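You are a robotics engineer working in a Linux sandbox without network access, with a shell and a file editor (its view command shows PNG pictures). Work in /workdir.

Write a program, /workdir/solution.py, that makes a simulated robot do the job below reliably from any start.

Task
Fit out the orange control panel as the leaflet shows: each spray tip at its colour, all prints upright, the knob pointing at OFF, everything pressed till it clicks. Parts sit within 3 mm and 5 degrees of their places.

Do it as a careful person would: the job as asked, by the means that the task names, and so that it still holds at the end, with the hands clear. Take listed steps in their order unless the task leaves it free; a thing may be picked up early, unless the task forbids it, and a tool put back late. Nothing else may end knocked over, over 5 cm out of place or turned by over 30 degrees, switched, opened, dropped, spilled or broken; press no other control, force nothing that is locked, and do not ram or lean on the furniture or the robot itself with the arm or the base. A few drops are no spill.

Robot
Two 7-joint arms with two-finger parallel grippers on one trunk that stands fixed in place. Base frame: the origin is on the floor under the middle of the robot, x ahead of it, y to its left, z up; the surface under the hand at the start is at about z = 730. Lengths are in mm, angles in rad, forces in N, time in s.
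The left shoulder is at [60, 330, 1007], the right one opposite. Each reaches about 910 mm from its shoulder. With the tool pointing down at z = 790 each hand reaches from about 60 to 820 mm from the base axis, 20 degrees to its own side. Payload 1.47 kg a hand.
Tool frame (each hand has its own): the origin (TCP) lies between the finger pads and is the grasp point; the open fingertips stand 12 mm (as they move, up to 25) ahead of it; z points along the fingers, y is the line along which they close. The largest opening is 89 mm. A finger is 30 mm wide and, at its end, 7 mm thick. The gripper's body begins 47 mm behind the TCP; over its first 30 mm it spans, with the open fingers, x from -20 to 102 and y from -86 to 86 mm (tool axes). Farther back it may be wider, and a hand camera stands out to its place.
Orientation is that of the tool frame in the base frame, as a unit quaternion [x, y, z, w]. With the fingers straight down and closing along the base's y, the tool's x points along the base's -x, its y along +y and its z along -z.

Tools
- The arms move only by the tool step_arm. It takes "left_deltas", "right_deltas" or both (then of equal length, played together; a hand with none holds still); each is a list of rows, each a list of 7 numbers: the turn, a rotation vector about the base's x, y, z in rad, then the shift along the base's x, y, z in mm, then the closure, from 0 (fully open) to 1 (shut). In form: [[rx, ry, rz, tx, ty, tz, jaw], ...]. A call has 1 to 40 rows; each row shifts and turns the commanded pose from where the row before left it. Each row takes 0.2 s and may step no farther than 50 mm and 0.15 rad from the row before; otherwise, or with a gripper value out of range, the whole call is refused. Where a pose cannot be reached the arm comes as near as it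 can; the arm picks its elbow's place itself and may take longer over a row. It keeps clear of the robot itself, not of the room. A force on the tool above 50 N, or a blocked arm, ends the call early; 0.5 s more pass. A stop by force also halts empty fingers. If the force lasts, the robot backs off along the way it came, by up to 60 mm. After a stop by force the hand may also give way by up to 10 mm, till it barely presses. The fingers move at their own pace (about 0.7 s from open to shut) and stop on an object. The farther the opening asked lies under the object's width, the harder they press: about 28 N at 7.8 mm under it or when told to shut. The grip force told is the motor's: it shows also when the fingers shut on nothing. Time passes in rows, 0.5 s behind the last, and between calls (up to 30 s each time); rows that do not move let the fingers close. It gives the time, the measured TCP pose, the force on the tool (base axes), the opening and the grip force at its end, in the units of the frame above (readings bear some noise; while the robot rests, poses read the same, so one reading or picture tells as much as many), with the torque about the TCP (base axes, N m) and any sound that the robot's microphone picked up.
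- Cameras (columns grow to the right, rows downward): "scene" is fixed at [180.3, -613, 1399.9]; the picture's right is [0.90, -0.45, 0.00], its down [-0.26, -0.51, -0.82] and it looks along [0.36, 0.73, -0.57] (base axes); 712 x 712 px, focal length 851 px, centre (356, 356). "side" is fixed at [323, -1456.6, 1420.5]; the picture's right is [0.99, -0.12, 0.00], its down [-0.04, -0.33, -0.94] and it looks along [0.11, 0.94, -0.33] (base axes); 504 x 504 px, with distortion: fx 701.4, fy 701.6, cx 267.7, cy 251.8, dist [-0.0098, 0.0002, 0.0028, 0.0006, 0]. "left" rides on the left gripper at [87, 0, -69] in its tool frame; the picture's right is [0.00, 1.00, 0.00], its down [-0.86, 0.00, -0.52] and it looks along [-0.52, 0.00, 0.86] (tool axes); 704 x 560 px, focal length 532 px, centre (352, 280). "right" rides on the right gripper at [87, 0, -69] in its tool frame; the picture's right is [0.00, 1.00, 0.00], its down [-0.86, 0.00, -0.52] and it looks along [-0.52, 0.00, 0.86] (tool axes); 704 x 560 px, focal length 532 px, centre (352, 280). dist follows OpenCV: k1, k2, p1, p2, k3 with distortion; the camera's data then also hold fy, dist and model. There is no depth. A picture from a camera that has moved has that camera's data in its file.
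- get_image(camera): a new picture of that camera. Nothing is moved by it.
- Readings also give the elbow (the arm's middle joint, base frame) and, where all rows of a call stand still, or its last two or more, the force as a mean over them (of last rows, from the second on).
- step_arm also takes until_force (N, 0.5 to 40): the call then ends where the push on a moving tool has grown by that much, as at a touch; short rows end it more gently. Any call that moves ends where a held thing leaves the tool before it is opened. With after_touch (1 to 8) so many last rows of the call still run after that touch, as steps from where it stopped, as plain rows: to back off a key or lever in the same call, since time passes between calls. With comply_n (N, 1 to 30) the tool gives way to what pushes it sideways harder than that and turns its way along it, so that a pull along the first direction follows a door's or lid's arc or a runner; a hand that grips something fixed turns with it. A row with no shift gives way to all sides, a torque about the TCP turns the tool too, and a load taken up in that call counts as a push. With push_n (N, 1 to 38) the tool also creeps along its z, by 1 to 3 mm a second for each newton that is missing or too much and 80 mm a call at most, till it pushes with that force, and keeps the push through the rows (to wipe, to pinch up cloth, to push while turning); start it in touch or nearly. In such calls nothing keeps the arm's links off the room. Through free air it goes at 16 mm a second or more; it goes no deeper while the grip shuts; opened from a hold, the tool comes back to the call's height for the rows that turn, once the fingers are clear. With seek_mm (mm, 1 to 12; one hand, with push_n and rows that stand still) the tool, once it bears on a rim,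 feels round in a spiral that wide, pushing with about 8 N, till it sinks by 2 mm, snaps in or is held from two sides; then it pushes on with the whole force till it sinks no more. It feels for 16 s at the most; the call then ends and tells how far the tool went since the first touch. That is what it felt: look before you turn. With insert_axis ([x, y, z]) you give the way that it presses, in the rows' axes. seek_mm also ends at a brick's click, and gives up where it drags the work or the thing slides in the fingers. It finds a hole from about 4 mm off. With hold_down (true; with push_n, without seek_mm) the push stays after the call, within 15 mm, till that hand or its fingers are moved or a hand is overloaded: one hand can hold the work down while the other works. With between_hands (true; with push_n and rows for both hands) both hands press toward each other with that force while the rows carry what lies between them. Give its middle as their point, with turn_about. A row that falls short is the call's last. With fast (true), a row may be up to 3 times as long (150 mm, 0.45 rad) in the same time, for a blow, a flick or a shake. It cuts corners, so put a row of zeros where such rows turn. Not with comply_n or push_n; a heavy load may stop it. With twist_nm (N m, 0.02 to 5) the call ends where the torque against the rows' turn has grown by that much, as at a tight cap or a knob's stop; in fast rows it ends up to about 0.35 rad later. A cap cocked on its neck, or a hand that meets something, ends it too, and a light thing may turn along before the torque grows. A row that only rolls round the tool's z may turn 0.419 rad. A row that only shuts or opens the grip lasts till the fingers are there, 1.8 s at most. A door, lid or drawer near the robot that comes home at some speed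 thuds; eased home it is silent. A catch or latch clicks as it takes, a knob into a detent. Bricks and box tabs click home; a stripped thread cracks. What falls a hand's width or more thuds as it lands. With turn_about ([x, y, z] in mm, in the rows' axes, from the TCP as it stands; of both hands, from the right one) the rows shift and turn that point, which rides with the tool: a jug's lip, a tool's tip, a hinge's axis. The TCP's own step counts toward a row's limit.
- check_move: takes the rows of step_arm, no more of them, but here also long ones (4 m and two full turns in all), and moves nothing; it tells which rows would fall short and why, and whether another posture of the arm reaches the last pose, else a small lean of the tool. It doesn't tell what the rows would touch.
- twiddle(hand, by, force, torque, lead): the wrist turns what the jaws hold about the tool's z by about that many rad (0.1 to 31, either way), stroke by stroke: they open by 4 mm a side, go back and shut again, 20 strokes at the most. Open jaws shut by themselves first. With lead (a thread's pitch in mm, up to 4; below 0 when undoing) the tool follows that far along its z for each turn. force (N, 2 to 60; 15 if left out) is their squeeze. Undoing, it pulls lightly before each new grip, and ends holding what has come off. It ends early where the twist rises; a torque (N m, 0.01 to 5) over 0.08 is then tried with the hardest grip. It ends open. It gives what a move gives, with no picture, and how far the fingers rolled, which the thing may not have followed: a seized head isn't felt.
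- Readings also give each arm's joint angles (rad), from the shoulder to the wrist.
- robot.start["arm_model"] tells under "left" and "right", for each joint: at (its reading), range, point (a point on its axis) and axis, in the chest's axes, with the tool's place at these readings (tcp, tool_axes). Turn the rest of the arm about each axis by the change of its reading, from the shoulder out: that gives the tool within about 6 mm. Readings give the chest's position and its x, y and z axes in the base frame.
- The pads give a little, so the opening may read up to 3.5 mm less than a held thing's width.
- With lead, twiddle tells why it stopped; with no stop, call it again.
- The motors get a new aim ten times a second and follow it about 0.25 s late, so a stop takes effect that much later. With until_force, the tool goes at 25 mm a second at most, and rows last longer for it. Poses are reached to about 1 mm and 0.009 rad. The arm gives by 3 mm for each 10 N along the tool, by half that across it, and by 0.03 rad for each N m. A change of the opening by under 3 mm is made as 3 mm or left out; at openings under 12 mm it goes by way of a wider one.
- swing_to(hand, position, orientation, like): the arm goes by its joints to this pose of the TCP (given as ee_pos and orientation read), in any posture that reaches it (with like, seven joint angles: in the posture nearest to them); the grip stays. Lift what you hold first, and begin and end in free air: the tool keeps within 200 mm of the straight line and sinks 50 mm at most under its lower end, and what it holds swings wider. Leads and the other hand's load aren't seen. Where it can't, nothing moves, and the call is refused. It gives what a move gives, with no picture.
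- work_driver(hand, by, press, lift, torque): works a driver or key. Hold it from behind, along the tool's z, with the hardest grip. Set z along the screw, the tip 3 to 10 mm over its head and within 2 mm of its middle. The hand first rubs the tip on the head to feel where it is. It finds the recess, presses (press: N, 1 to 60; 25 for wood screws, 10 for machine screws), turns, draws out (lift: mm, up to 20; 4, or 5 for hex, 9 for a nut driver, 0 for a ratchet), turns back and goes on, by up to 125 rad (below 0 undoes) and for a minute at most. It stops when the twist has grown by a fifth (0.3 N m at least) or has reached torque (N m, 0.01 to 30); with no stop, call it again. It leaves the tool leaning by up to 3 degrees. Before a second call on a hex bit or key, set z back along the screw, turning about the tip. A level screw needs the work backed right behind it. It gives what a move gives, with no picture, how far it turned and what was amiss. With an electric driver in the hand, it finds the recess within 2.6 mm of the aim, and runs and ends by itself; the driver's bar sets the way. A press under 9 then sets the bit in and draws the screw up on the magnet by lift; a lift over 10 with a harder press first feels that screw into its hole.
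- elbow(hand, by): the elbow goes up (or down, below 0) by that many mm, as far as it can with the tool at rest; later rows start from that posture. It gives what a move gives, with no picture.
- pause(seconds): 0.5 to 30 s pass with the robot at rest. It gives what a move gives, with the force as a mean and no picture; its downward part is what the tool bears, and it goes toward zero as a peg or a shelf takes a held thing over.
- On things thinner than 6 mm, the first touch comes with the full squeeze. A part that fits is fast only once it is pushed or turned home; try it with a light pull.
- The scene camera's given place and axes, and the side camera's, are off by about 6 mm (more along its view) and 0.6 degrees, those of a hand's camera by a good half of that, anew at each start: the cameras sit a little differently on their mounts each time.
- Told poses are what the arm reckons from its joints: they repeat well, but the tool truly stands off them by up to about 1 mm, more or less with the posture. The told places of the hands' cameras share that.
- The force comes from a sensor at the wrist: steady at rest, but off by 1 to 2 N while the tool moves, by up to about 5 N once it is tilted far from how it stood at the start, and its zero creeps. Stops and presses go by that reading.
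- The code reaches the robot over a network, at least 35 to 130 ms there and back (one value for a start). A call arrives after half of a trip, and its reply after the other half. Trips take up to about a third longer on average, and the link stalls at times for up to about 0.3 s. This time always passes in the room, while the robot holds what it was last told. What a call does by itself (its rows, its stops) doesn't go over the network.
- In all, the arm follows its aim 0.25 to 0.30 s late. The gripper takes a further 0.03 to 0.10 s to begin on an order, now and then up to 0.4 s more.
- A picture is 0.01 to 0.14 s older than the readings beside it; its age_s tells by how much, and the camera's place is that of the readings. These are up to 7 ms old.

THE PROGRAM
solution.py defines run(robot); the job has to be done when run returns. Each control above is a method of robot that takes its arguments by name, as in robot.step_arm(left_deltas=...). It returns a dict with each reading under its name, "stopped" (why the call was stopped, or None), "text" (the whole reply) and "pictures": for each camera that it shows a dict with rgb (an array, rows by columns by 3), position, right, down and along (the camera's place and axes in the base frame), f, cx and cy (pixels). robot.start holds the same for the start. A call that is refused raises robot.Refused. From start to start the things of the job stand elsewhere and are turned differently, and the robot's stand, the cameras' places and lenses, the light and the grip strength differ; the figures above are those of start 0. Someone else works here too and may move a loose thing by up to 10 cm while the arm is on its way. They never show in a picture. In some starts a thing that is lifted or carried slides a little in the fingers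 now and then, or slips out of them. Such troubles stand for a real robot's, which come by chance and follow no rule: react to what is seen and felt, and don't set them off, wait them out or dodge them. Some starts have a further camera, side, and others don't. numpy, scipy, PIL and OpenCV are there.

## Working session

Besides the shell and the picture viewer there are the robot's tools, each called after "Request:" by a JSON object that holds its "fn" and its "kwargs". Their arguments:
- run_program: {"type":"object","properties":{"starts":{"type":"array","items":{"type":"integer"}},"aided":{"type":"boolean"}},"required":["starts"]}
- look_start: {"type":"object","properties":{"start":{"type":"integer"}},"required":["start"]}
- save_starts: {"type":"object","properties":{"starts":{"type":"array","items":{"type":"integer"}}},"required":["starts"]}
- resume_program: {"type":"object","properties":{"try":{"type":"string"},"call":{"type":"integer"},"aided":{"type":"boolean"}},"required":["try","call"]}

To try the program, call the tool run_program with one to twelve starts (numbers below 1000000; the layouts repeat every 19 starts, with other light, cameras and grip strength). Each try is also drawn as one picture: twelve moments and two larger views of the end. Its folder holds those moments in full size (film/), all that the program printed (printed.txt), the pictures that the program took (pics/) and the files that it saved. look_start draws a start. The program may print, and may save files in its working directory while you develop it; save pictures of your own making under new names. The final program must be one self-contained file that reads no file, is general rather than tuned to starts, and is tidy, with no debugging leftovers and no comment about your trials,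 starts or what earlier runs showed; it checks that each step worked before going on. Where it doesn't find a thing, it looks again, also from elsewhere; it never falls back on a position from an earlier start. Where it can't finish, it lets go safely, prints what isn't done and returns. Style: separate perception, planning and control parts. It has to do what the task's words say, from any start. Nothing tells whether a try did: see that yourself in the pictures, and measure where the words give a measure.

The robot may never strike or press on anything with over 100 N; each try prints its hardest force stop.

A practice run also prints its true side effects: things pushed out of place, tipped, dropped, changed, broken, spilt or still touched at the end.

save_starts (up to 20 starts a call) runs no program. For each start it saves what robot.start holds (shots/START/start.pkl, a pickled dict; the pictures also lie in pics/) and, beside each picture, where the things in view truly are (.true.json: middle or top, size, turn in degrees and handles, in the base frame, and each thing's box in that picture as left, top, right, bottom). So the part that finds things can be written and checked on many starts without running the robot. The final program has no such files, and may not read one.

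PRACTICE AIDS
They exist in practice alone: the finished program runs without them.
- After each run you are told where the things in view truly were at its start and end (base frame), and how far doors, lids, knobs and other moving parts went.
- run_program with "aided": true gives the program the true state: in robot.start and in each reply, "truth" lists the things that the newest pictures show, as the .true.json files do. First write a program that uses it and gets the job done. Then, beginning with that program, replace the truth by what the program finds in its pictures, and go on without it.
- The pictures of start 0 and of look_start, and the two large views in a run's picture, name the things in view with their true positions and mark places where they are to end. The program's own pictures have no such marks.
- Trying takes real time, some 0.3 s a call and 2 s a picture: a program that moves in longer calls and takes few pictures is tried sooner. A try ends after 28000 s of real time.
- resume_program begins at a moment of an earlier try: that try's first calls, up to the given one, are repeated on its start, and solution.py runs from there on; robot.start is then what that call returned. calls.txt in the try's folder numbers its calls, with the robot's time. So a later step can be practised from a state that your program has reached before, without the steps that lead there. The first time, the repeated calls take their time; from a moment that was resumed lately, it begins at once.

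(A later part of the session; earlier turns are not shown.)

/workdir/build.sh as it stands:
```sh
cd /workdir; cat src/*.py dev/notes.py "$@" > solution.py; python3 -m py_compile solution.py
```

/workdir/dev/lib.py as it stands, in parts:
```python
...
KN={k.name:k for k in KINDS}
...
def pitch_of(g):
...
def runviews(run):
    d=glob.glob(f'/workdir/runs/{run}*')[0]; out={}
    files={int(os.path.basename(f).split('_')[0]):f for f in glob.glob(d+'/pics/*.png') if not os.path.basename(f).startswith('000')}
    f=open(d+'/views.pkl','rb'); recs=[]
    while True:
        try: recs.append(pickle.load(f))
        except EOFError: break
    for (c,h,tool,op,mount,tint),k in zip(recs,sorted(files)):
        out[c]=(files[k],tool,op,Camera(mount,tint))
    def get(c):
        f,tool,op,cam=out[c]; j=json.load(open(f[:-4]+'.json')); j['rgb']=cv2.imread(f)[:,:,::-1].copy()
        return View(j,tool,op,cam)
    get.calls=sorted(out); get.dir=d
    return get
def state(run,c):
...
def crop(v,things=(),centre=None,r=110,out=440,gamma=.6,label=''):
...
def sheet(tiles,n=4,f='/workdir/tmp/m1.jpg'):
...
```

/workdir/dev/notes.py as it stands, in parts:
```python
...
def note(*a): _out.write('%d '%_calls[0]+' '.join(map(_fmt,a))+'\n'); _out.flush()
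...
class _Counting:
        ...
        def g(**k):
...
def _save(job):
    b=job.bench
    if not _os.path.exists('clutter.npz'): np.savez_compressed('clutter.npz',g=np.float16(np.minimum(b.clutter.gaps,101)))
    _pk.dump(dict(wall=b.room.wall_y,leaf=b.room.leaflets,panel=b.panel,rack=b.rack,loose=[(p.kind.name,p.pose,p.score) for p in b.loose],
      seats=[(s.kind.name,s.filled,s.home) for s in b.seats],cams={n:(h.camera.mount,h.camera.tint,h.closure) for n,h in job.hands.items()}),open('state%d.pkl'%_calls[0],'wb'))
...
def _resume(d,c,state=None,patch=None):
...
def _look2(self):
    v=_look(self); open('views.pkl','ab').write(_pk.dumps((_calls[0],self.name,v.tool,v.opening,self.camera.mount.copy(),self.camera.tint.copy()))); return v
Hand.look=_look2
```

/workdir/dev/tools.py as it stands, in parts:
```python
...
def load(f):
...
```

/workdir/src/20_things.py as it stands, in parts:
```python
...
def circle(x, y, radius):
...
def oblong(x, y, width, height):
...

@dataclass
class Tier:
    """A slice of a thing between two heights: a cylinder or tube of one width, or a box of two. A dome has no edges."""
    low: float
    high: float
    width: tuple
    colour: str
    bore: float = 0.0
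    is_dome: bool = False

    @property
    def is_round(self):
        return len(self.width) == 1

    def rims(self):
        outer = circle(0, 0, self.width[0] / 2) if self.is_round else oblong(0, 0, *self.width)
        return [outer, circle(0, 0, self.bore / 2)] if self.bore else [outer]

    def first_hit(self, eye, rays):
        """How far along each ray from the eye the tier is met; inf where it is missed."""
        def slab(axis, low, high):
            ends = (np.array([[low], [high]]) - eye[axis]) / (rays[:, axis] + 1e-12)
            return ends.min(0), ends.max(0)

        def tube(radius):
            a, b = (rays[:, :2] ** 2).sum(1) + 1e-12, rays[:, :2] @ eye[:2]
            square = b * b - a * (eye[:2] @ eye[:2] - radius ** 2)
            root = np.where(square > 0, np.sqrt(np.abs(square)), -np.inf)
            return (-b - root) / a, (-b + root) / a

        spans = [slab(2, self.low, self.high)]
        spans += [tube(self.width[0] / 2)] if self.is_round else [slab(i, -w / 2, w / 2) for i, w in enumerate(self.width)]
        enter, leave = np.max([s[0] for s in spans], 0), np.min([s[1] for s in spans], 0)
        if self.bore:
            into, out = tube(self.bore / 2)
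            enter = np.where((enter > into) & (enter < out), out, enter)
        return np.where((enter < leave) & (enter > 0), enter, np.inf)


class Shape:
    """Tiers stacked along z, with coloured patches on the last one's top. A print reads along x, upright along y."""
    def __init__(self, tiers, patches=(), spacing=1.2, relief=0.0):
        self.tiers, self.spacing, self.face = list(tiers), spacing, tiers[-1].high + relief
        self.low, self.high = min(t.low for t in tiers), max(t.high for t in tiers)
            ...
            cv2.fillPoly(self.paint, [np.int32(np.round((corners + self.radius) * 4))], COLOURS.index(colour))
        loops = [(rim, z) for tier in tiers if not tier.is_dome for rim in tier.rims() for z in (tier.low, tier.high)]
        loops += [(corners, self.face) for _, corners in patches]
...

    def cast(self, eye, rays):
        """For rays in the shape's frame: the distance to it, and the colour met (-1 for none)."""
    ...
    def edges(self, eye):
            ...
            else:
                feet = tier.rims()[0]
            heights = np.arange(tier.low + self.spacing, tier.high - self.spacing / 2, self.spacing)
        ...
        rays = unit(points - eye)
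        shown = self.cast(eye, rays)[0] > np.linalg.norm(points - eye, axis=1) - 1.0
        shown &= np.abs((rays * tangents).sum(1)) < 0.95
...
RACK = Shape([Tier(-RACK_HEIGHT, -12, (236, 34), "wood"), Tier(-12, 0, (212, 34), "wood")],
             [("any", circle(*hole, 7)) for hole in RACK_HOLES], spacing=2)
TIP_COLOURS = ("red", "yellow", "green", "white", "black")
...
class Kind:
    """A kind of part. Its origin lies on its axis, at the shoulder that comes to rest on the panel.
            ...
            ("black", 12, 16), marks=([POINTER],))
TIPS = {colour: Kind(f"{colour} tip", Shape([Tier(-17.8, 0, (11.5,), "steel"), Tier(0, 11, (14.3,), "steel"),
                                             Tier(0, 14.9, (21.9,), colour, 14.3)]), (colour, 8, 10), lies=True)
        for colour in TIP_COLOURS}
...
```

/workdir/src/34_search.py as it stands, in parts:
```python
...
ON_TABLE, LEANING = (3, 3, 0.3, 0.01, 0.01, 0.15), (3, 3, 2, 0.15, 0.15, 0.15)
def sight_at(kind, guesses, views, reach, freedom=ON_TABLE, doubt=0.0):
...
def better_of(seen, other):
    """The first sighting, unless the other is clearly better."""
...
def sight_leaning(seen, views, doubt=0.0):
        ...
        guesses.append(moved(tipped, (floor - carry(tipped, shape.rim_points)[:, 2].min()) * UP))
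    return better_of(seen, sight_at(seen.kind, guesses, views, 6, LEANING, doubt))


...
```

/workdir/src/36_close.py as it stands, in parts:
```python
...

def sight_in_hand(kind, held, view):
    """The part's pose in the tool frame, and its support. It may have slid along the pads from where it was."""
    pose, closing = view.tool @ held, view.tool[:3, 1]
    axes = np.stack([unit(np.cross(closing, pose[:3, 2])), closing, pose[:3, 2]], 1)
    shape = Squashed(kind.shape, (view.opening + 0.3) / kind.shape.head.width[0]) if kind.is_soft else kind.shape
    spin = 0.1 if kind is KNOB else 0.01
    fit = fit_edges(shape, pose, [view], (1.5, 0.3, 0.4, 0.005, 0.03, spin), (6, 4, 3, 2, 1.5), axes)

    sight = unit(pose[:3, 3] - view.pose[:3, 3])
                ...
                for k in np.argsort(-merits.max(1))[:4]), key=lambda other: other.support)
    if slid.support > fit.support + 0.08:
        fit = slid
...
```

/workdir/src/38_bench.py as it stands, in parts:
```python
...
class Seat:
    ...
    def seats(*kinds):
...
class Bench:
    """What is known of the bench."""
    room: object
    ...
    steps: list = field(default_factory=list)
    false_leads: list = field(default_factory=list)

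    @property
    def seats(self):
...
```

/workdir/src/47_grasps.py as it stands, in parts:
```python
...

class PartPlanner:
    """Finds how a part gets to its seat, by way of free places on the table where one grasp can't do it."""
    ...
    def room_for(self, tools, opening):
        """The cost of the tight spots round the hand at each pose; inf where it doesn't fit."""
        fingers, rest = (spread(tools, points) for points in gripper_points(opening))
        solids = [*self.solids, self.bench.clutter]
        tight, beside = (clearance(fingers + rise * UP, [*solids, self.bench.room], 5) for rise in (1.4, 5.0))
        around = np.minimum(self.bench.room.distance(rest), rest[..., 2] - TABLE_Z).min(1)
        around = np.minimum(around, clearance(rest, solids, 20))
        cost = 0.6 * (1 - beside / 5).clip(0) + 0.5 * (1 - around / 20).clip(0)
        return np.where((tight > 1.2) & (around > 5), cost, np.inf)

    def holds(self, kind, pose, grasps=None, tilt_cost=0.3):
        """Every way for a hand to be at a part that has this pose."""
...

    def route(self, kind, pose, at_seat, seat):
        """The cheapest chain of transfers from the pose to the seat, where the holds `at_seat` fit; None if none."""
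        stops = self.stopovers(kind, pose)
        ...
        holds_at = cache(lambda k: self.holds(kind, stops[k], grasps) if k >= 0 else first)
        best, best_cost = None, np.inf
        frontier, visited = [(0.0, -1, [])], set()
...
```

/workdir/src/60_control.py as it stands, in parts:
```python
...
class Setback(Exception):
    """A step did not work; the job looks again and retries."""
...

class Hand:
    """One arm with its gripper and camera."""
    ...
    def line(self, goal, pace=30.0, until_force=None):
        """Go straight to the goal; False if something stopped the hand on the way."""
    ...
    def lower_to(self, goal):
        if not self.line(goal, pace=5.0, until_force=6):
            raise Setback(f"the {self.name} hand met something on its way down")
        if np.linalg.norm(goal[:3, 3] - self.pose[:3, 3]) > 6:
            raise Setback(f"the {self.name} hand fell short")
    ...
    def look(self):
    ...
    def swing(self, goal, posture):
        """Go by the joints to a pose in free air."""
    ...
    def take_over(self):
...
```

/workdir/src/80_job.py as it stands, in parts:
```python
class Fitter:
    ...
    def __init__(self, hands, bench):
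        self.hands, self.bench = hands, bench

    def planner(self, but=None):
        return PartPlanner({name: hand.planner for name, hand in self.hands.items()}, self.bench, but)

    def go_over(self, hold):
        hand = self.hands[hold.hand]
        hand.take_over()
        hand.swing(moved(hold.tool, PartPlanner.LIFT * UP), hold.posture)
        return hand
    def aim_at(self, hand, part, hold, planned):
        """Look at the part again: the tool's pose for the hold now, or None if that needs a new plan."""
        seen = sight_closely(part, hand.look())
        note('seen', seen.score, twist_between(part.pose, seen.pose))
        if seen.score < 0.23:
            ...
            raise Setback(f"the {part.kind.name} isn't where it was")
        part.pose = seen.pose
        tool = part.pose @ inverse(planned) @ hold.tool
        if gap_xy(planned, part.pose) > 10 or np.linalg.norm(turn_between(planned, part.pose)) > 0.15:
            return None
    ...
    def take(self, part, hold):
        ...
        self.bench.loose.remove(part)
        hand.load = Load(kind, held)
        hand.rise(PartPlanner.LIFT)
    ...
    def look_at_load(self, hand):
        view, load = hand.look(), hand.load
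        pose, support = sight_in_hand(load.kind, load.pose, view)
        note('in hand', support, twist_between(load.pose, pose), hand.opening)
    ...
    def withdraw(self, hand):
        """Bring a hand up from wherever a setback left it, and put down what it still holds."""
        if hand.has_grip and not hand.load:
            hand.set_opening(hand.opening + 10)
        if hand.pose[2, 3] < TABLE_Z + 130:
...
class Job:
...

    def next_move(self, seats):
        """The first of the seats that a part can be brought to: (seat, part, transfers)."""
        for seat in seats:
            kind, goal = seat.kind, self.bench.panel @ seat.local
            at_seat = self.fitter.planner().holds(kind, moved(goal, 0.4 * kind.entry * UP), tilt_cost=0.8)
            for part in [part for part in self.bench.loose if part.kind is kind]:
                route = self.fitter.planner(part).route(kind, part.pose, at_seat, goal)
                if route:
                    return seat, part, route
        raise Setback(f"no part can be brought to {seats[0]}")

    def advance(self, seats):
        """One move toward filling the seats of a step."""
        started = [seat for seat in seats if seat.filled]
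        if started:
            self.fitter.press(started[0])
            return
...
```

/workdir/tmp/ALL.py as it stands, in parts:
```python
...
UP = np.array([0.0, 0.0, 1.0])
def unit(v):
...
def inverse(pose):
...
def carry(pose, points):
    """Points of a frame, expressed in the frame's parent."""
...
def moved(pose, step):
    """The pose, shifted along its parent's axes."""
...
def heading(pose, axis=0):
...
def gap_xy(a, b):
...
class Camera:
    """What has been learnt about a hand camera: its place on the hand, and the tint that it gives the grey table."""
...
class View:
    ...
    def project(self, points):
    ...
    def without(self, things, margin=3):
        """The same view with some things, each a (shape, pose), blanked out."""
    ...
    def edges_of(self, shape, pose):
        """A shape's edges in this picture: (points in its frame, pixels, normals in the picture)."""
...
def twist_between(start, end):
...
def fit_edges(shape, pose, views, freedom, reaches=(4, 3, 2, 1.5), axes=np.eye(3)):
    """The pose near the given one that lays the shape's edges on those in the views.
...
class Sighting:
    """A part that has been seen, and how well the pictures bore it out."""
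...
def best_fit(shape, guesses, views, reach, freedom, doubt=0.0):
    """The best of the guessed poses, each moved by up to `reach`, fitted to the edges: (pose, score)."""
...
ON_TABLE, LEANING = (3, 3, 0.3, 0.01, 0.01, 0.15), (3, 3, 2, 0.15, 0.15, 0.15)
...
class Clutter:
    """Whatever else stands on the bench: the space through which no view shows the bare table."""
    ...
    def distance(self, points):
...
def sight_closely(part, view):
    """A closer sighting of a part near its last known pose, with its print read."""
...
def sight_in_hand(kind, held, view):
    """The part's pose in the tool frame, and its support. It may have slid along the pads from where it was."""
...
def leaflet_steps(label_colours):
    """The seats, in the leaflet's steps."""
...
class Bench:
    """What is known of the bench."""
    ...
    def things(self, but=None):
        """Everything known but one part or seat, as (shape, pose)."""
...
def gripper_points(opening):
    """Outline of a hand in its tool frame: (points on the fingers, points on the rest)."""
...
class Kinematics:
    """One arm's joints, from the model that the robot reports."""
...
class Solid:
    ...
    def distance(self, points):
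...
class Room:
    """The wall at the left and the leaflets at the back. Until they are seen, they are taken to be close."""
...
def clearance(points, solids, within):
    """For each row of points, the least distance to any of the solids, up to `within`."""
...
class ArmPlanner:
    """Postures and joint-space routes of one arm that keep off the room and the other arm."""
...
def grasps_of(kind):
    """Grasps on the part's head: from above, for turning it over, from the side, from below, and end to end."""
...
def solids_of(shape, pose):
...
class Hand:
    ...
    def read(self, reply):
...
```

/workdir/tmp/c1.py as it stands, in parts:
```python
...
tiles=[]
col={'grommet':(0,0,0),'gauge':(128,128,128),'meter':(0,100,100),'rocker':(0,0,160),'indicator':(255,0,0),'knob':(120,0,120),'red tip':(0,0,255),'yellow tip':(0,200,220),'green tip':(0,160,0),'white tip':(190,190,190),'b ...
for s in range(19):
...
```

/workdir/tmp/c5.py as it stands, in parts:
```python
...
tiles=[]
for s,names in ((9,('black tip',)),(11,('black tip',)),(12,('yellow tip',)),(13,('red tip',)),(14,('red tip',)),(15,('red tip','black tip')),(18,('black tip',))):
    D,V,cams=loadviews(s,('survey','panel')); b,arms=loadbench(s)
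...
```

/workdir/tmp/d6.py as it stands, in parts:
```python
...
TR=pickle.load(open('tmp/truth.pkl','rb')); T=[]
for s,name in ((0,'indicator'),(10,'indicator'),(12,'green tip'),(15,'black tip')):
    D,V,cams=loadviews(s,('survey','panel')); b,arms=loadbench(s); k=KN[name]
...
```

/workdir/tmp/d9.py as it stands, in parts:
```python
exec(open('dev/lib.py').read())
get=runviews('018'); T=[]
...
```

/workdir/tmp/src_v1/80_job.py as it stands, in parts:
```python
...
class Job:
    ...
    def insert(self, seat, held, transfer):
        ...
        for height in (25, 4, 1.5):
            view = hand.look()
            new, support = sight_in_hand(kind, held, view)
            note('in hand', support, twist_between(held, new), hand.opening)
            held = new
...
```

View /workdir/tmp/m1.jpg

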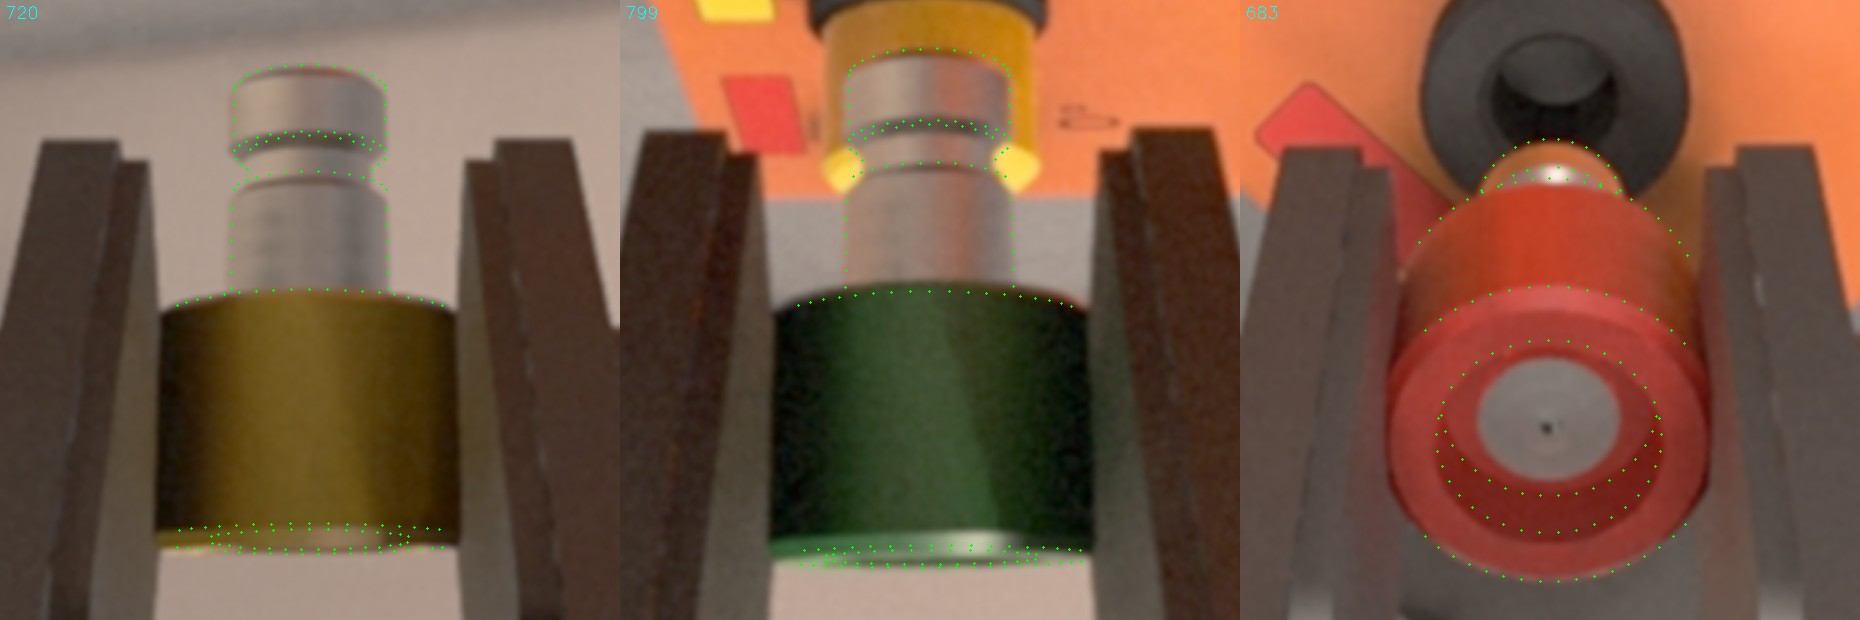

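```bash
cd /workdir; python3 - <<'EOF'
f='src/20_things.py'; s=open(f).read()
a=s.index('@dataclass\nclass Tier'); b=s.index('    def first_hit')
s=s[:a]+'''@dataclass
class Tier:
    """A slice of a thing between two heights: a cylinder or tube of one width, or a box of two."""
    low: float
    high: float
    width: tuple
    colour: str
    bore: float = 0.0
    chamfer: float = 0.0
    is_dome: bool = False

    @property
    def is_round(self):
        return len(self.width) == 1

    def outline(self, inset=0.0):
        width = np.subtract(self.width, 2 * inset)
        return circle(0, 0, width[0] / 2) if self.is_round else oblong(0, 0, *width)

    def rims(self):
        """Its level edges, each as (corners, height). A dome has none."""
        rims = [(self.outline(), self.low), (self.outline(), self.high - self.chamfer),
                (self.outline(self.chamfer), self.high)]
        rims += [(circle(0, 0, self.bore / 2), z) for z in (self.low, self.high) if self.bore]
        return [] if self.is_dome else rims

'''+s[b:]
s=s.replace("loops = [(rim, z) for tier in tiers if not tier.is_dome for rim in tier.rims() for z in (tier.low, tier.high)]","loops = [rim for tier in tiers for rim in tier.rims()]")
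s=s.replace("feet = tier.rims()[0]","feet = tier.outline()")
s=s.replace("shown = self.cast(eye, rays)[0] > np.linalg.norm(points - eye, axis=1) - 1.0","shown = self.cast(eye, rays)[0] > np.linalg.norm(points - eye, axis=1) - 1.0 - self.head.chamfer")
open(f,'w').write(s)
EOF
cat > tmp/d10.py <<'EOF'
exec(open('dev/lib.py').read())
get=runviews('018')
def mk(p,colour='red'):
    return Shape([Tier(-p['L'], -p['g1'], (p['d'],), "steel"),Tier(-p['g1'], -p['g0'], (p['gd'],), "steel"),Tier(-p['g0'], 0, (p['d'],), "steel"),
      Tier(0, p['H'], (p['D'],), colour, p['bore'],p['ch']),Tier(0,p['floor'],(p['bore'],),colour)],[('steel',circle(0,0,p['core']/2))],relief=p['rel'])
p=dict(L=17.8,g1=12.3,g0=9.4,d=11.5,gd=9.4,H=15,D=21.9,bore=14.5,ch=1.2,floor=9,core=9.3,rel=0.)
cases=[]
for cs,col,pitch in (((720,726),'yellow',-35),((796,802),'green',-35),((680,686),'red',12)):
    k=TIPS[col]; g=[g for g in grasps_of(k) if pitch_of(g)==pitch][0]
    for c in cs:
        v=get(c); pose=v.tool@inverse(g.pose); closing=v.tool[:3,1]
        axes = np.stack([unit(np.cross(closing, pose[:3, 2])), closing, pose[:3, 2]], 1)
        cases.append([c,v,pose,(.4,.3,1.5,.005,.004,.01) if pitch<0 else (1.5,.3,.4,.005,.004,.01),axes])
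for cs,name in (((663,666),'red tip'),((710,),'yellow tip'),((752,755),'green tip'),((779,),'green tip'),((835,),'white tip')):
    S=state('018',cs[0]); part=[Sighting(KN[n],q,s) for n,q,s in S['loose'] if n==name][0]
    for c in cs:
        v=get(c); pose=best_fit(part.kind.shape,[part.pose],[v],8,ON_TABLE,.3)[0]; pose[2,3]=part.pose[2,3]; cases.append([c,v,pose,(3,3,.4,.004,.004,.15),np.eye(3)])
def fits(p):
    sh=mk(p); return [fit_edges(sh,pose,[v],fr,(6,4,2,1.5),ax) for c,v,pose,fr,ax in cases]
def total(p): return np.mean([f.support for f in fits(p)])
best=total(p); print(best)
for step in (.8,.4,.2,.2):
    for k in p:
        for sgn in (1,-1):
            while True:
                q=dict(p); q[k]+=sgn*step; t=total(q)
                if t>best+.001 and q['rel']>=0: p,best=q,t
                else: break
    print('%.3f'%best,{k:round(v,2) for k,v in p.items()},flush=True)
T=[]; sh=mk(p)
for (c,v,pose,fr,ax),f in zip(cases,fits(p)):
    print(c,'%.2f'%f.support,twist_between(pose,f.pose)*(1,1,1,57,57,57))
    if c in (720,802,686,666,710,835):
        im=crop(v,[],carry(f.pose,(0,0,-1)),r=90,out=500,label=c); cc=v.project(carry(f.pose,(0,0,-1)))
        for u in v.edges_of(sh,f.pose)[1]: cv2.circle(im,tuple(np.int32((u-cc)*500/180+250)),1,(0,255,0),-1)
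        T.append(im)
sheet(T,3)
EOF
python3 tmp/d10.py
```

```text
0.5542922646205705
0.573 {'L': 17.0, 'g1': 13.1, 'g0': 9.4, 'd': 11.5, 'gd': 9.4, 'H': 15.8, 'D': 21.9, 'bore': 14.5, 'ch': 1.2, 'floor': 9.8, 'core': 9.3, 'rel': 0.0}
0.635 {'L': 17.0, 'g1': 12.3, 'g0': 9.0, 'd': 11.9, 'gd': 9.4, 'H': 15.8, 'D': 21.9, 'bore': 14.5, 'ch': 0.8, 'floor': 10.2, 'core': 9.3, 'rel': 0.0}
0.642 {'L': 16.6, 'g1': 12.5, 'g0': 9.0, 'd': 11.9, 'gd': 9.4, 'H': 15.8, 'D': 21.9, 'bore': 14.5, 'ch': 0.8, 'floor': 10.2, 'core': 9.3, 'rel': 0.0}
0.642 {'L': 16.6, 'g1': 12.5, 'g0': 9.0, 'd': 11.9, 'gd': 9.4, 'H': 15.8, 'D': 21.9, 'bore': 14.5, 'ch': 0.8, 'floor': 10.2, 'core': 9.3, 'rel': 0.0}
720 0.50 [ 0.19 -0.47  0.01 -0.13 -0.05  0.  ]
726 0.54 [ 0.03 -0.49 -0.02 -0.14  0.   -0.  ]
796 0.69 [ 0.59  0.45 -0.53  0.01 -0.15  0.  ]
802 0.71 [ 0.6   0.41 -0.51  0.01 -0.08 -0.01]
680 0.70 [ 0.13 -0.25 -0.17  0.14 -0.04 -0.01]
686 0.71 [ 0.01 -0.36  0.04  0.15 -0.03 -0.01]
663 0.71 [ 0.03  0.06 -0.02 -0.02  0.04 -1.41]
666 0.69 [-0.    0.08  0.17  0.04 -0.01  0.48]
710 0.66 [ 0.27  0.51 -0.12 -0.02  0.02  2.37]
752 0.63 [ 0.15 -0.33 -0.03 -0.   -0.05 -1.25]
755 0.50 [-0.01 -0.01  0.11 -0.    0.03  0.13]
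779 0.69 [ 0.06  0.05 -0.04 -0.06 -0.06 -0.36]
835 0.62 [-0.04  0.05  0.09 -0.01 -0.02  0.13]
```

View /workdir/tmp/m1.jpg

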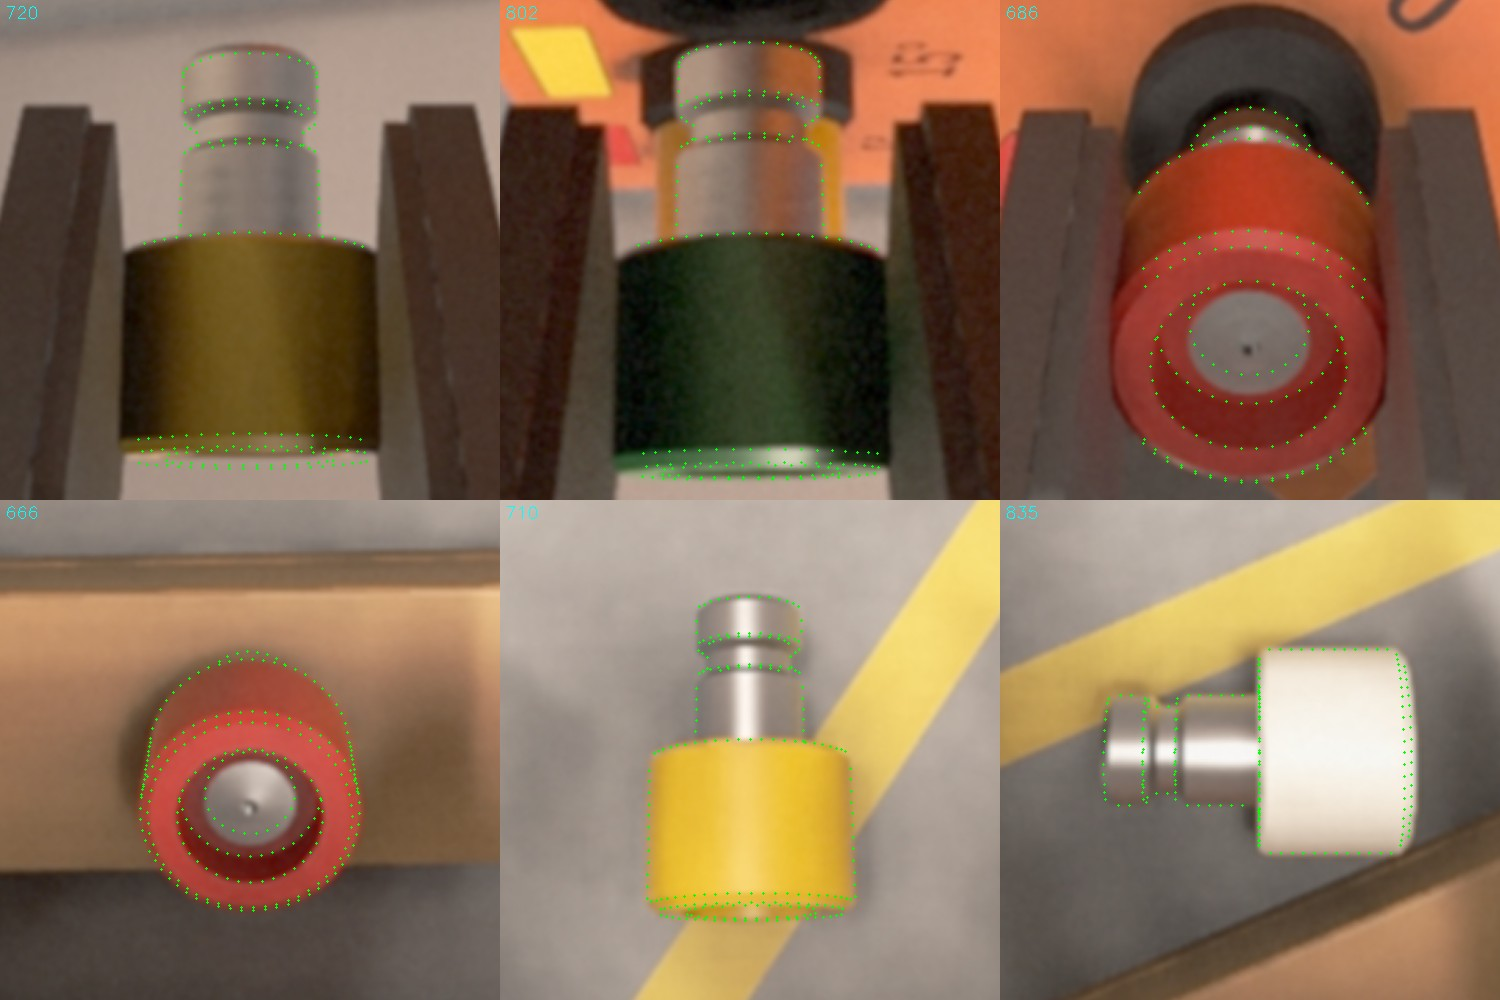

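```bash
cd /workdir; python3 - <<'EOF'
f='src/20_things.py'; s=open(f).read()
a=s.index('TIPS = {'); b=s.index('KINDS = ')
s=s[:a]+'''TIP_STEM = [Tier(-17, -12.4, (11.8,), "steel"), Tier(-12.4, -9.1, (9.4,), "steel"), Tier(-9.1, 0, (11.8,), "steel")]
TIPS = {colour: Kind(f"{colour} tip",
                     Shape([*TIP_STEM, Tier(0, 15.9, (21.9,), colour, 14.6, chamfer=1), Tier(0, 10, (14.6,), colour)],
                           [("steel", circle(0, 0, 4.7))], relief=1.8),
                     (colour, 8, 10), lies=True)
        for colour in TIP_COLOURS}
'''+s[b:]
open(f,'w').write(s)
f='src/34_search.py'; s=open(f).read()
s=s.replace('''    return better_of(seen, sight_at(seen.kind, guesses, views, 6, LEANING, doubt))
''','''    leaning = sight_at(seen.kind, guesses, views, 6, LEANING, doubt)
    tips = leaning and np.linalg.norm(leaning.pose[2, :3] - seen.pose[2, :3]) > 0.1
    return better_of(seen, leaning) if tips else seen
''')
open(f,'w').write(s)
f='dev/lib.py'; s=open(f).read()
s+='''
def benchat(run,c):
    S=state(run,c); d=glob.glob(f'/workdir/runs/{run}*')[0]; b=Bench(Room(S['wall'],S['leaf']),S['panel'],S['rack'])
    b.loose=[Sighting(KN[n],p,s) for n,p,s in S['loose']]; b.steps=leaflet_steps([n.split()[0] for n,_,_ in S['seats'][-5:]])
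    for s,(n,f,h) in zip(b.seats,S['seats']): s.filled,s.home=f,h
    b.clutter=Clutter.__new__(Clutter); b.clutter.gaps=np.float32(np.load(d+'/clutter.npz')['g'])
    st=pickle.load(open('/workdir/shots/%d/start.pkl'%(int(d.split('start')[-1])%19),'rb'))
    arms={h:ArmPlanner(Kinematics(st['arm_model'][h],np.array(st['chest position'],float)),b.room) for h in ('left','right')}
    for a,o in (('left','right'),('right','left')): arms[a].parked_arm=arms[o].outline(arms[o].rest_posture)
    return b,arms
'''
open(f,'w').write(s)
EOF
cat > tmp/d11.py <<'EOF'
exec(open('dev/lib.py').read())
get=runviews('018'); b,arms=benchat('018',828); part=[p for p in b.loose if p.kind.name=='white tip'][0]
v=get(835); seen=sight_closely(part,v); print(seen.score,seen.pose[:3,3],'tool',v.tool[:3,3],v.tool[:3,2])
tool=moved(v.tool,-40*UP)
for op in (32.7+8,32.7+5):
    f,r=(carry(tool,p) for p in gripper_points(op))
    print(op,[(sh.head.colour,min(s.distance(f).min() for s in solids_of(sh,p)).round(1)) for sh,p in b.things() if gap_xy(p,tool)<130],'low',f[:,2].min())
for c in (832,835):
    v=get(c); f=fit_edges(RACK,b.rack,[v.without([(p.kind.shape,p.pose) for p in b.loose])],(3,3,.3,.001,.001,.02),(7,5,3,2)); print(c,f.support,twist_between(b.rack,f.pose))
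    blk=[p for p in b.loose if p.kind.name=='black tip'][0]; s2=sight_closely(blk,v); print(s2.score,twist_between(blk.pose,s2.pose))
print(b.rack[:3,3],np.degrees(heading(b.rack)))
for cs,col,pitch in (((720,723),'yellow',-35),((796,799),'green',-35),((680,686),'red',12)):
    k=TIPS[col]; g=[g for g in grasps_of(k) if pitch_of(g)==pitch][0]; held=inverse(g.pose)
    for c in cs:
        t=time.time(); new,s=sight_in_hand(k,held,get(c)); print(c,'%.2f'%s,twist_between(held,new)*(1,1,1,57,57,57),'%.1fs'%(time.time()-t)); held=new
EOF
python3 tmp/d11.py; sed -n '/^840\|^922\|^1004/p;/^839\|^921\|^1003/p' runs/018_start0/calls.txt
```

```text
0.6788108697669415 [ 527.16 -121.89  741.27] tool [ 527.5 -124.1  802. ] [-0.2  -0.46 -0.87]
40.7 [('wood', np.float64(3.8)), ('white', np.float64(3.0)), ('black', np.float64(1.9))] low 734.0320138106161
37.7 [('wood', np.float64(4.6)), ('white', np.float64(1.5)), ('black', np.float64(1.6))] low 733.7715465707912
832 0.7200146469766593 [-0.82 -0.08 -0.18 -0.   -0.   -0.01]
0.5713982323734842 [ 0.14  0.7  -0.04 -0.   -0.   -0.01]
835 0.6796552026337513 [-0.43 -0.12 -0.02 -0.   -0.   -0.01]
0.6263071525084631 [ 0.41  0.87 -0.07  0.    0.   -0.  ]
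[585.35 -84.63 745.82] 0.29622349389725594
720 0.70 [ 0.7  -0.3  -0.01  0.1   3.13 -0.1 ] 0.2s
723 0.67 [-0.03 -0.03  0.04  0.02  0.11 -0.02] 0.2s
796 0.67 [-0.23 -0.52  0.91  0.46  0.45 -0.32] 0.2s
799 0.69 [ 0.11 -0.07 -0.09  0.01  0.   -0.01] 0.2s
680 0.74 [-0.11 -0.28 -0.07 -0.08 -0.48 -0.02] 0.2s
686 0.72 [ 0.2  -0.01 -0.14 -0.02  0.11 -0.  ] 0.2s
839 1241.4 s step_arm
840 1243.2 s step_arm
921 1372.1 s step_arm
922 1374.0 s step_arm
1003 1501.7 s step_arm
1004 1503.5 s step_arm
```

```bash
cd /workdir; python3 - <<'EOF'
f='src/47_grasps.py'; s=open(f).read()
s=s.replace('''        """The cost of the tight spots round the hand at each pose; inf where it doesn't fit."""
''','''        """The cost of the tight spots round the hand as it comes down to each pose; inf where it doesn't fit."""
''')
s=s.replace('''        tight, beside = (clearance(fingers + rise * UP, [*solids, self.bench.room], 5) for rise in (1.4, 5.0))
''','''        tight, *above = (clearance(fingers + rise * UP, [*solids, self.bench.room], 5) for rise in (1.4, 5, 9.5))
        beside = np.min(above, 0)
''')
s=s.replace('''        return np.where((tight > 1.2) & (around > 5), cost, np.inf)
''','''        for tool in self.bench.bad_holds:
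            apart = np.linalg.norm(tools[:, :3, 3] - tool[:3, 3], axis=1) / 8
            cost += np.exp(-apart ** 2 - (np.linalg.norm(tools[:, :3, :3] - tool[:3, :3], axis=(1, 2)) / 0.6) ** 2)
        return np.where((np.minimum(tight, beside) > 1.2) & (around > 5), cost, np.inf)
''')
open(f,'w').write(s)
f='src/38_bench.py'; s=open(f).read()
s=s.replace('''    false_leads: list = field(default_factory=list)
''','''    false_leads: list = field(default_factory=list)
    bad_holds: list = field(default_factory=list)
''')
s=s.replace('''    """What is known of the bench."""''','''    """What is known of the bench, with the sightings and the tool's poses that have led to setbacks."""''')
open(f,'w').write(s)
f='src/36_close.py'; s=open(f).read()
s=s.replace('''def sight_in_hand(kind, held, view):
    """The part's pose in the tool frame, and its support. It may have slid along the pads from where it was."""
    pose, closing = view.tool @ held, view.tool[:3, 1]
    axes = np.stack([unit(np.cross(closing, pose[:3, 2])), closing, pose[:3, 2]], 1)
''','''def sight_neighbours(bench, part, view):
    """Bring up to date what lies close to a part, since the fingers have to pass it."""
    for other in bench.loose:
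        if other is not part and gap_xy(other.pose, part.pose) < 80:
            seen = sight_at(other.kind, [other.pose], [view], 3, doubt=0.3)
            other.pose = seen.pose if seen and seen.score > 0.45 else other.pose
    if bench.rack is not None and gap_xy(bench.rack, part.pose) < 160:
        bare = view.without([(other.kind.shape, other.pose) for other in bench.loose])
        fit = fit_edges(RACK, bench.rack, [bare], (1, 1, 0.3, 0.001, 0.001, 0.01))
        bench.rack = fit.pose if fit.support > 0.5 and fit.count > 100 else bench.rack


@dataclass
class Load:
    """A part in the fingers: its pose in the tool frame, and the direction there that was up as it was taken."""
    kind: Kind
    pose: np.ndarray
    up: np.ndarray


def sight_in_hand(load, view):
    """The part's pose in the tool frame, and its support. It may have slid along the pads from where it was."""
    kind, pose, closing = load.kind, view.tool @ load.pose, view.tool[:3, 1]
    aside = unit(np.cross(closing, view.tool[:3, :3] @ load.up))
    axes = np.stack([aside, closing, np.cross(aside, closing)], 1)
''')
s=s.replace('''    fit = fit_edges(shape, pose, [view], (1.5, 0.3, 0.4, 0.005, 0.03, spin), (6, 4, 3, 2, 1.5), axes)
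''','''    fit = fit_edges(shape, pose, [view], (1.5, 0.3, 0.4, 0.005, 0.02, spin), (6, 4, 3, 2, 1.5), axes)
''')
s=s.replace("if slid.support > fit.support + 0.08:","if slid.support > fit.support + 0.1:")
open(f,'w').write(s)
f='src/60_control.py'; s=open(f).read()
a=s.index('@dataclass\nclass Load'); b=s.index('class Hand:')
s=s[:a]+s[b:]
s=s.replace('''        if not self.line(goal, pace=5.0, until_force=6):
''','''        if not self.line(goal, pace=5.0, until_force=6):
            note('met', twist_between(goal, self.pose), self.force)
''')
open(f,'w').write(s)
f='src/80_job.py'; s=open(f).read()
s=s.replace('''        seen = sight_closely(part, hand.look())
''','''        view = hand.look()
        seen = sight_closely(part, view)
''')
s=s.replace('''        part.pose = seen.pose
''','''        part.pose = seen.pose
        sight_neighbours(self.bench, part, view)
''')
s=s.replace("hand.load = Load(kind, held)","hand.load = Load(kind, held, hand.pose[2, :3].copy())")
s=s.replace("sight_in_hand(load.kind, load.pose, view)","sight_in_hand(load, view)")
s=s.replace('''        self.hands, self.bench = hands, bench

    def planner''','''        self.hands, self.bench = hands, bench
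        self.last_hold = None

    def planner''')
s=s.replace('''        hand = self.hands[hold.hand]
        hand.take_over()
        hand.swing(moved''','''        hand, self.last_hold = self.hands[hold.hand], hold
        hand.take_over()
        hand.swing(moved''')
s=s.replace('''        if hand.has_grip and not hand.load:
''','''        if self.last_hold:
            self.bench.bad_holds.append(self.last_hold.tool)
            self.last_hold = None
        if hand.has_grip and not hand.load:
''')
a=s.index('    def next_move('); b=s.index('    def advance(')
s=s[:a]+'''    def next_move(self, seats):
        """The easiest way to bring a part to one of the seats: (seat, part, transfers)."""
        moves = []
        for seat in seats:
            kind, goal = seat.kind, self.bench.panel @ seat.local
            if not any(move[0].kind is kind for move in moves):
                at_seat = self.fitter.planner().holds(kind, moved(goal, 0.4 * kind.entry * UP), tilt_cost=0.8)
                for part in [part for part in self.bench.loose if part.kind is kind]:
                    most = min((cost_of(move[2]) for move in moves), default=np.inf)
                    if route := self.fitter.planner(part).route(kind, part.pose, at_seat, goal, most):
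                        moves.append((seat, part, route))
        if not moves:
            raise Setback(f"no part can be brought to {seats[0]}")
        return moves[-1]

'''+s[b:]
open(f,'w').write(s)
f='src/47_grasps.py'; s=open(f).read()
s=s.replace('''class PartPlanner:''','''def cost_of(transfers):
    return sum(transfer.cost for transfer in transfers)


class PartPlanner:''')
s=s.replace('''    def route(self, kind, pose, at_seat, seat):
        """The cheapest chain of transfers from the pose to the seat, where the holds `at_seat` fit; None if none."""''','''    def route(self, kind, pose, at_seat, seat, most=np.inf):
        """The cheapest chain of transfers from the pose to the seat, where the holds `at_seat` fit.

        None if there is none that costs less than `most`.
        """''')
s=s.replace("best, best_cost = None, np.inf","best, best_cost = None, most")
open(f,'w').write(s)
f='dev/notes.py'; s=open(f).read()
s=s.replace("self.camera.tint.copy())))","self.camera.tint.copy(),self.load and (self.load.kind.name,self.load.pose,self.load.up))))")
s=s.replace("if not _os.path.exists('clutter.npz'): np.savez","np.savez")
open(f,'w').write(s)
f='dev/lib.py'; s=open(f).read()
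s=s.replace("for (c,h,tool,op,mount,tint),k in zip(recs,sorted(files)):\n        out[c]=(files[k],tool,op,Camera(mount,tint))","loads={}\n    for (c,h,tool,op,mount,tint,*ld),k in zip(recs,sorted(files)):\n        out[c]=(files[k],tool,op,Camera(mount,tint)); loads[c]=Load(KN[ld[0][0]],*ld[0][1:]) if ld and ld[0] else None")
s=s.replace("get.calls=sorted(out); get.dir=d","get.calls=sorted(out); get.dir=d; get.loads=loads")
open(f,'w').write(s)
EOF
cat > dev/exp.py <<'EOF'

Job.MOST_SETBACKS=2
_resume('018_start0',828)
EOF
sh build.sh dev/exp.py; head -3 runs/018_start0/calls.txt
```

```text
1 5.3 s swing_to
2 7.4 s swing_to
3 8.4 s step_arm
```

Request:
{"fn": "resume_program", "kwargs": {"try": "018_start0", "call": 828}}

```text
start 0: the program ran to its end; ended at 1431 s after 118 calls; force stops 0; side effects: none; picture: runs/019_start0/film.png
truly, at the start (base frame, mm): control panel middle [620.0, 115.0, 753.0], turned -90.0 degrees; grommet middle [398.0, -16.0, 737.0], turned 142.0 degrees; red spray tip middle [629.0, -85.0, 750.0], turned -90.0 degrees; grommet middle [402.0, 286.0, 737.0], turned -139.0 degrees; yellow spray tip middle [430.0, -126.0, 741.0], turned 36.0 degrees; grommet middle [723.0, 89.0, 737.0], turned -174.0 degrees; green spray tip middle [726.0, -155.0, 741.0], turned -180.0 degrees; grommet middle [402.0, 151.0, 737.0], turned 76.0 degrees; white spray tip middle [528.0, -122.0, 741.0], turned -113.0 degrees; grommet middle [329.0, 312.0, 737.0], turned 113.0 degrees; black spray tip middle [567.0, -153.0, 741.0], turned 63.0 degrees; pressure gauge middle [474.0, 122.0, 743.0], turned 89.0 degrees; hour meter middle [472.0, 13.0, 742.0], turned 162.0 degrees; blue indicator middle [538.0, 411.0, 741.0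], turned 89.0 degrees; rocker unit middle [493.0, 299.0, 744.0], turned 122.0 degrees; soap knob middle [486.0, 201.0, 739.0], turned -45.0 degrees
truly, at the end (base frame, mm): control panel middle [640.0, 107.0, 753.0], turned -91.0 degrees; grommet middle [682.0, 210.0, 765.0], turned -23.0 degrees; red spray tip middle [682.0, 210.0, 772.0], turned -135.0 degrees; grommet middle [681.0, 158.0, 765.0], turned 115.0 degrees; yellow spray tip middle [681.0, 158.0, 772.0], turned -104.0 degrees; grommet middle [679.0, 2.0, 765.0], turned 83.0 degrees; green spray tip middle [680.0, 106.0, 772.0], turned -100.0 degrees; grommet middle [679.0, 54.0, 765.0], turned -39.0 degrees; white spray tip middle [679.0, 54.0, 772.0], turned 145.0 degrees; grommet middle [680.0, 106.0, 765.0], turned 98.0 degrees; black spray tip middle [679.0, 2.0, 772.0], turned -95.0 degrees; pressure gauge middle [608.0, 209.0, 762.0], turned -82.0 degrees; hour meter middle [607.0, 143.0, 761.0], turned -91.0 degrees; blue indicator middle [606.0, 91.0, 766.0], turned 72.0 degrees; rocker unit middle [605.0, 49.0, 763.0], turned -91.0 degrees; soap knob middle [605.0, -3.0, 774.0], turned -90.0 degrees
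The panel is fitted out.
```

```bash
cd /workdir; cut -c1-170 runs/019_start0/notes.txt
```

```text
828 == black tip [566.5 -153.2 740.9] [('left', 48, (2.4))]
832 seen 0.64 [-0.5 0.6 -0.0|0.2 0.4 -0.1]
835 seen 0.56 [0.1 -0.1 0.4|-0.1 -0.1 0.1]
845 grip 21.60 21.90 25.40 [0.3 0.2 0.3] [0.3 -0.2 0.2|-0.1 0.0 0.2]
849 in hand 0.82 [0.6 -0.2 -0.6|-0.1 -0.7 -0.2] 21.60
849 panel 0.85 [-0.2 1.2 0.0|0.0 -0.0 -0.2]
852 in hand 0.83 [0.1 -0.0 -0.1|-0.0 -0.1 -0.0] 21.60
852 panel 0.90 [0.0 0.0 -0.0|0.0 0.0 -0.1]
855 in hand 0.82 [0.0 -0.0 0.0|0.1 0.1 0.1] 21.60
855 panel 0.88 [0.1 0.1 0.0|-0.0 0.0 0.0]
863 hover [-0.2 -0.2 18.6|-0.1 0.2 0.2]
864 touch [-0.3 -0.3 16.8|0.1 0.3 0.2] [0.0 0.7 0.4] True
865 STOPPED stopped in row 3 (left hand): it sank and bears again, or is held from two sides; the commanded pose is now the measured one
865 seek [0.2 0.5 6.8|-1.0 -0.3 -0.1] [-1.5 1.8 5.7] stopped in row 3 (left hand): it sank and bears again, or is held from two sides; the commanded pose is now the measu
872 top [0.2 -0.2 7.2|0.3 -0.1 0.1] [-0.3 0.3 0.5]
873    7 [0.7 -0.9 6.6|0.0 -0.3 -0.1] [-1.3 0.1 4.4]
874 HEARD snap
874    18 [-0.1 -0.9 0.7|-0.0 -0.4 -0.1] [-1.9 -0.1 10.1]
875 == white tip [525.9 -121.8 741.3] [('left', 'E22', (2.1)), ('left', -35, (2.2))]
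879 seen 0.45 [0.6 0.5 0.0|-0.0 -0.0 -0.5]
882 seen 0.30 [0.2 -0.1 -0.0|0.0 0.1 0.2]
892 grip 35.20 36.45 28.20 [-0.4 -0.0 -0.3] [0.1 -0.2 -0.8|-0.0 0.3 0.1]
896 down [0.1 -0.4 -0.5|-0.1 0.0 -0.2] True
898 == white tip [425.1 54.6 741.0] [('left', -35, (2.2))]
903 seen 0.61 [0.3 0.1 -0.0|-0.5 0.5 -0.0]
906 seen 0.61 [0.3 -0.1 -0.0|0.5 -0.5 0.1]
916 grip 21.60 21.90 27.00 [-0.9 1.0 0.9] [-0.1 -0.5 -0.2|-0.0 0.2 -0.2]
923 in hand 0.70 [-0.3 -0.3 0.3|0.1 -0.2 -0.1] 21.60
923 panel 0.53 [1.4 -0.9 0.6|0.0 -0.0 0.5]
926 in hand 0.72 [-0.2 -0.0 0.2|-0.0 -0.1 0.0] 21.60
926 panel 0.51 [-0.2 -0.0 -0.0|0.0 0.0 0.2]
929 in hand 0.69 [-0.1 0.0 0.1|0.0 0.0 -0.0] 21.60
929 panel 0.48 [-0.0 -0.3 0.2|0.0 0.1 0.0]
931 hover [-0.2 0.1 18.7|-0.2 -0.2 -0.2]
932 touch [0.5 -0.0 15.6|-0.2 -0.3 -0.2] [1.1 0.0 0.7] True
933 STOPPED stopped in row 3 (left hand): it sank and bears again, or is held from two sides; the commanded pose is now the measured one
933 seek [-0.6 -0.0 4.9|-0.2 -1.0 -0.1] [0.2 0.7 4.6] stopped in row 3 (left hand): it sank and bears again, or is held from two sides; the commanded pose is now the meas
940 top [0.2 0.2 6.2|-0.1 -0.1 -0.0] [-0.2 -0.1 0.5]
941    7 [1.7 -0.2 5.6|-0.1 -0.2 -0.0] [-0.8 0.3 4.5]
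942    18 [1.1 -0.1 3.6|-0.3 -0.7 -0.0] [-1.5 0.4 11.8]
943 HEARD snap
943    27 [-0.2 0.5 -0.2|-0.5 -1.1 -0.0] [-4.2 1.7 20.9]
```

```bash
cd /workdir; ls runs/019_start0; cat runs/019_start0/printed.txt; sh build.sh
```

```text
calls.txt
clutter.npz
film
film.png
notes.txt
pics
printed.txt
solution.py
state828.pkl
state875.pkl
state898.pkl
views.pkl
The panel is fitted out.
```

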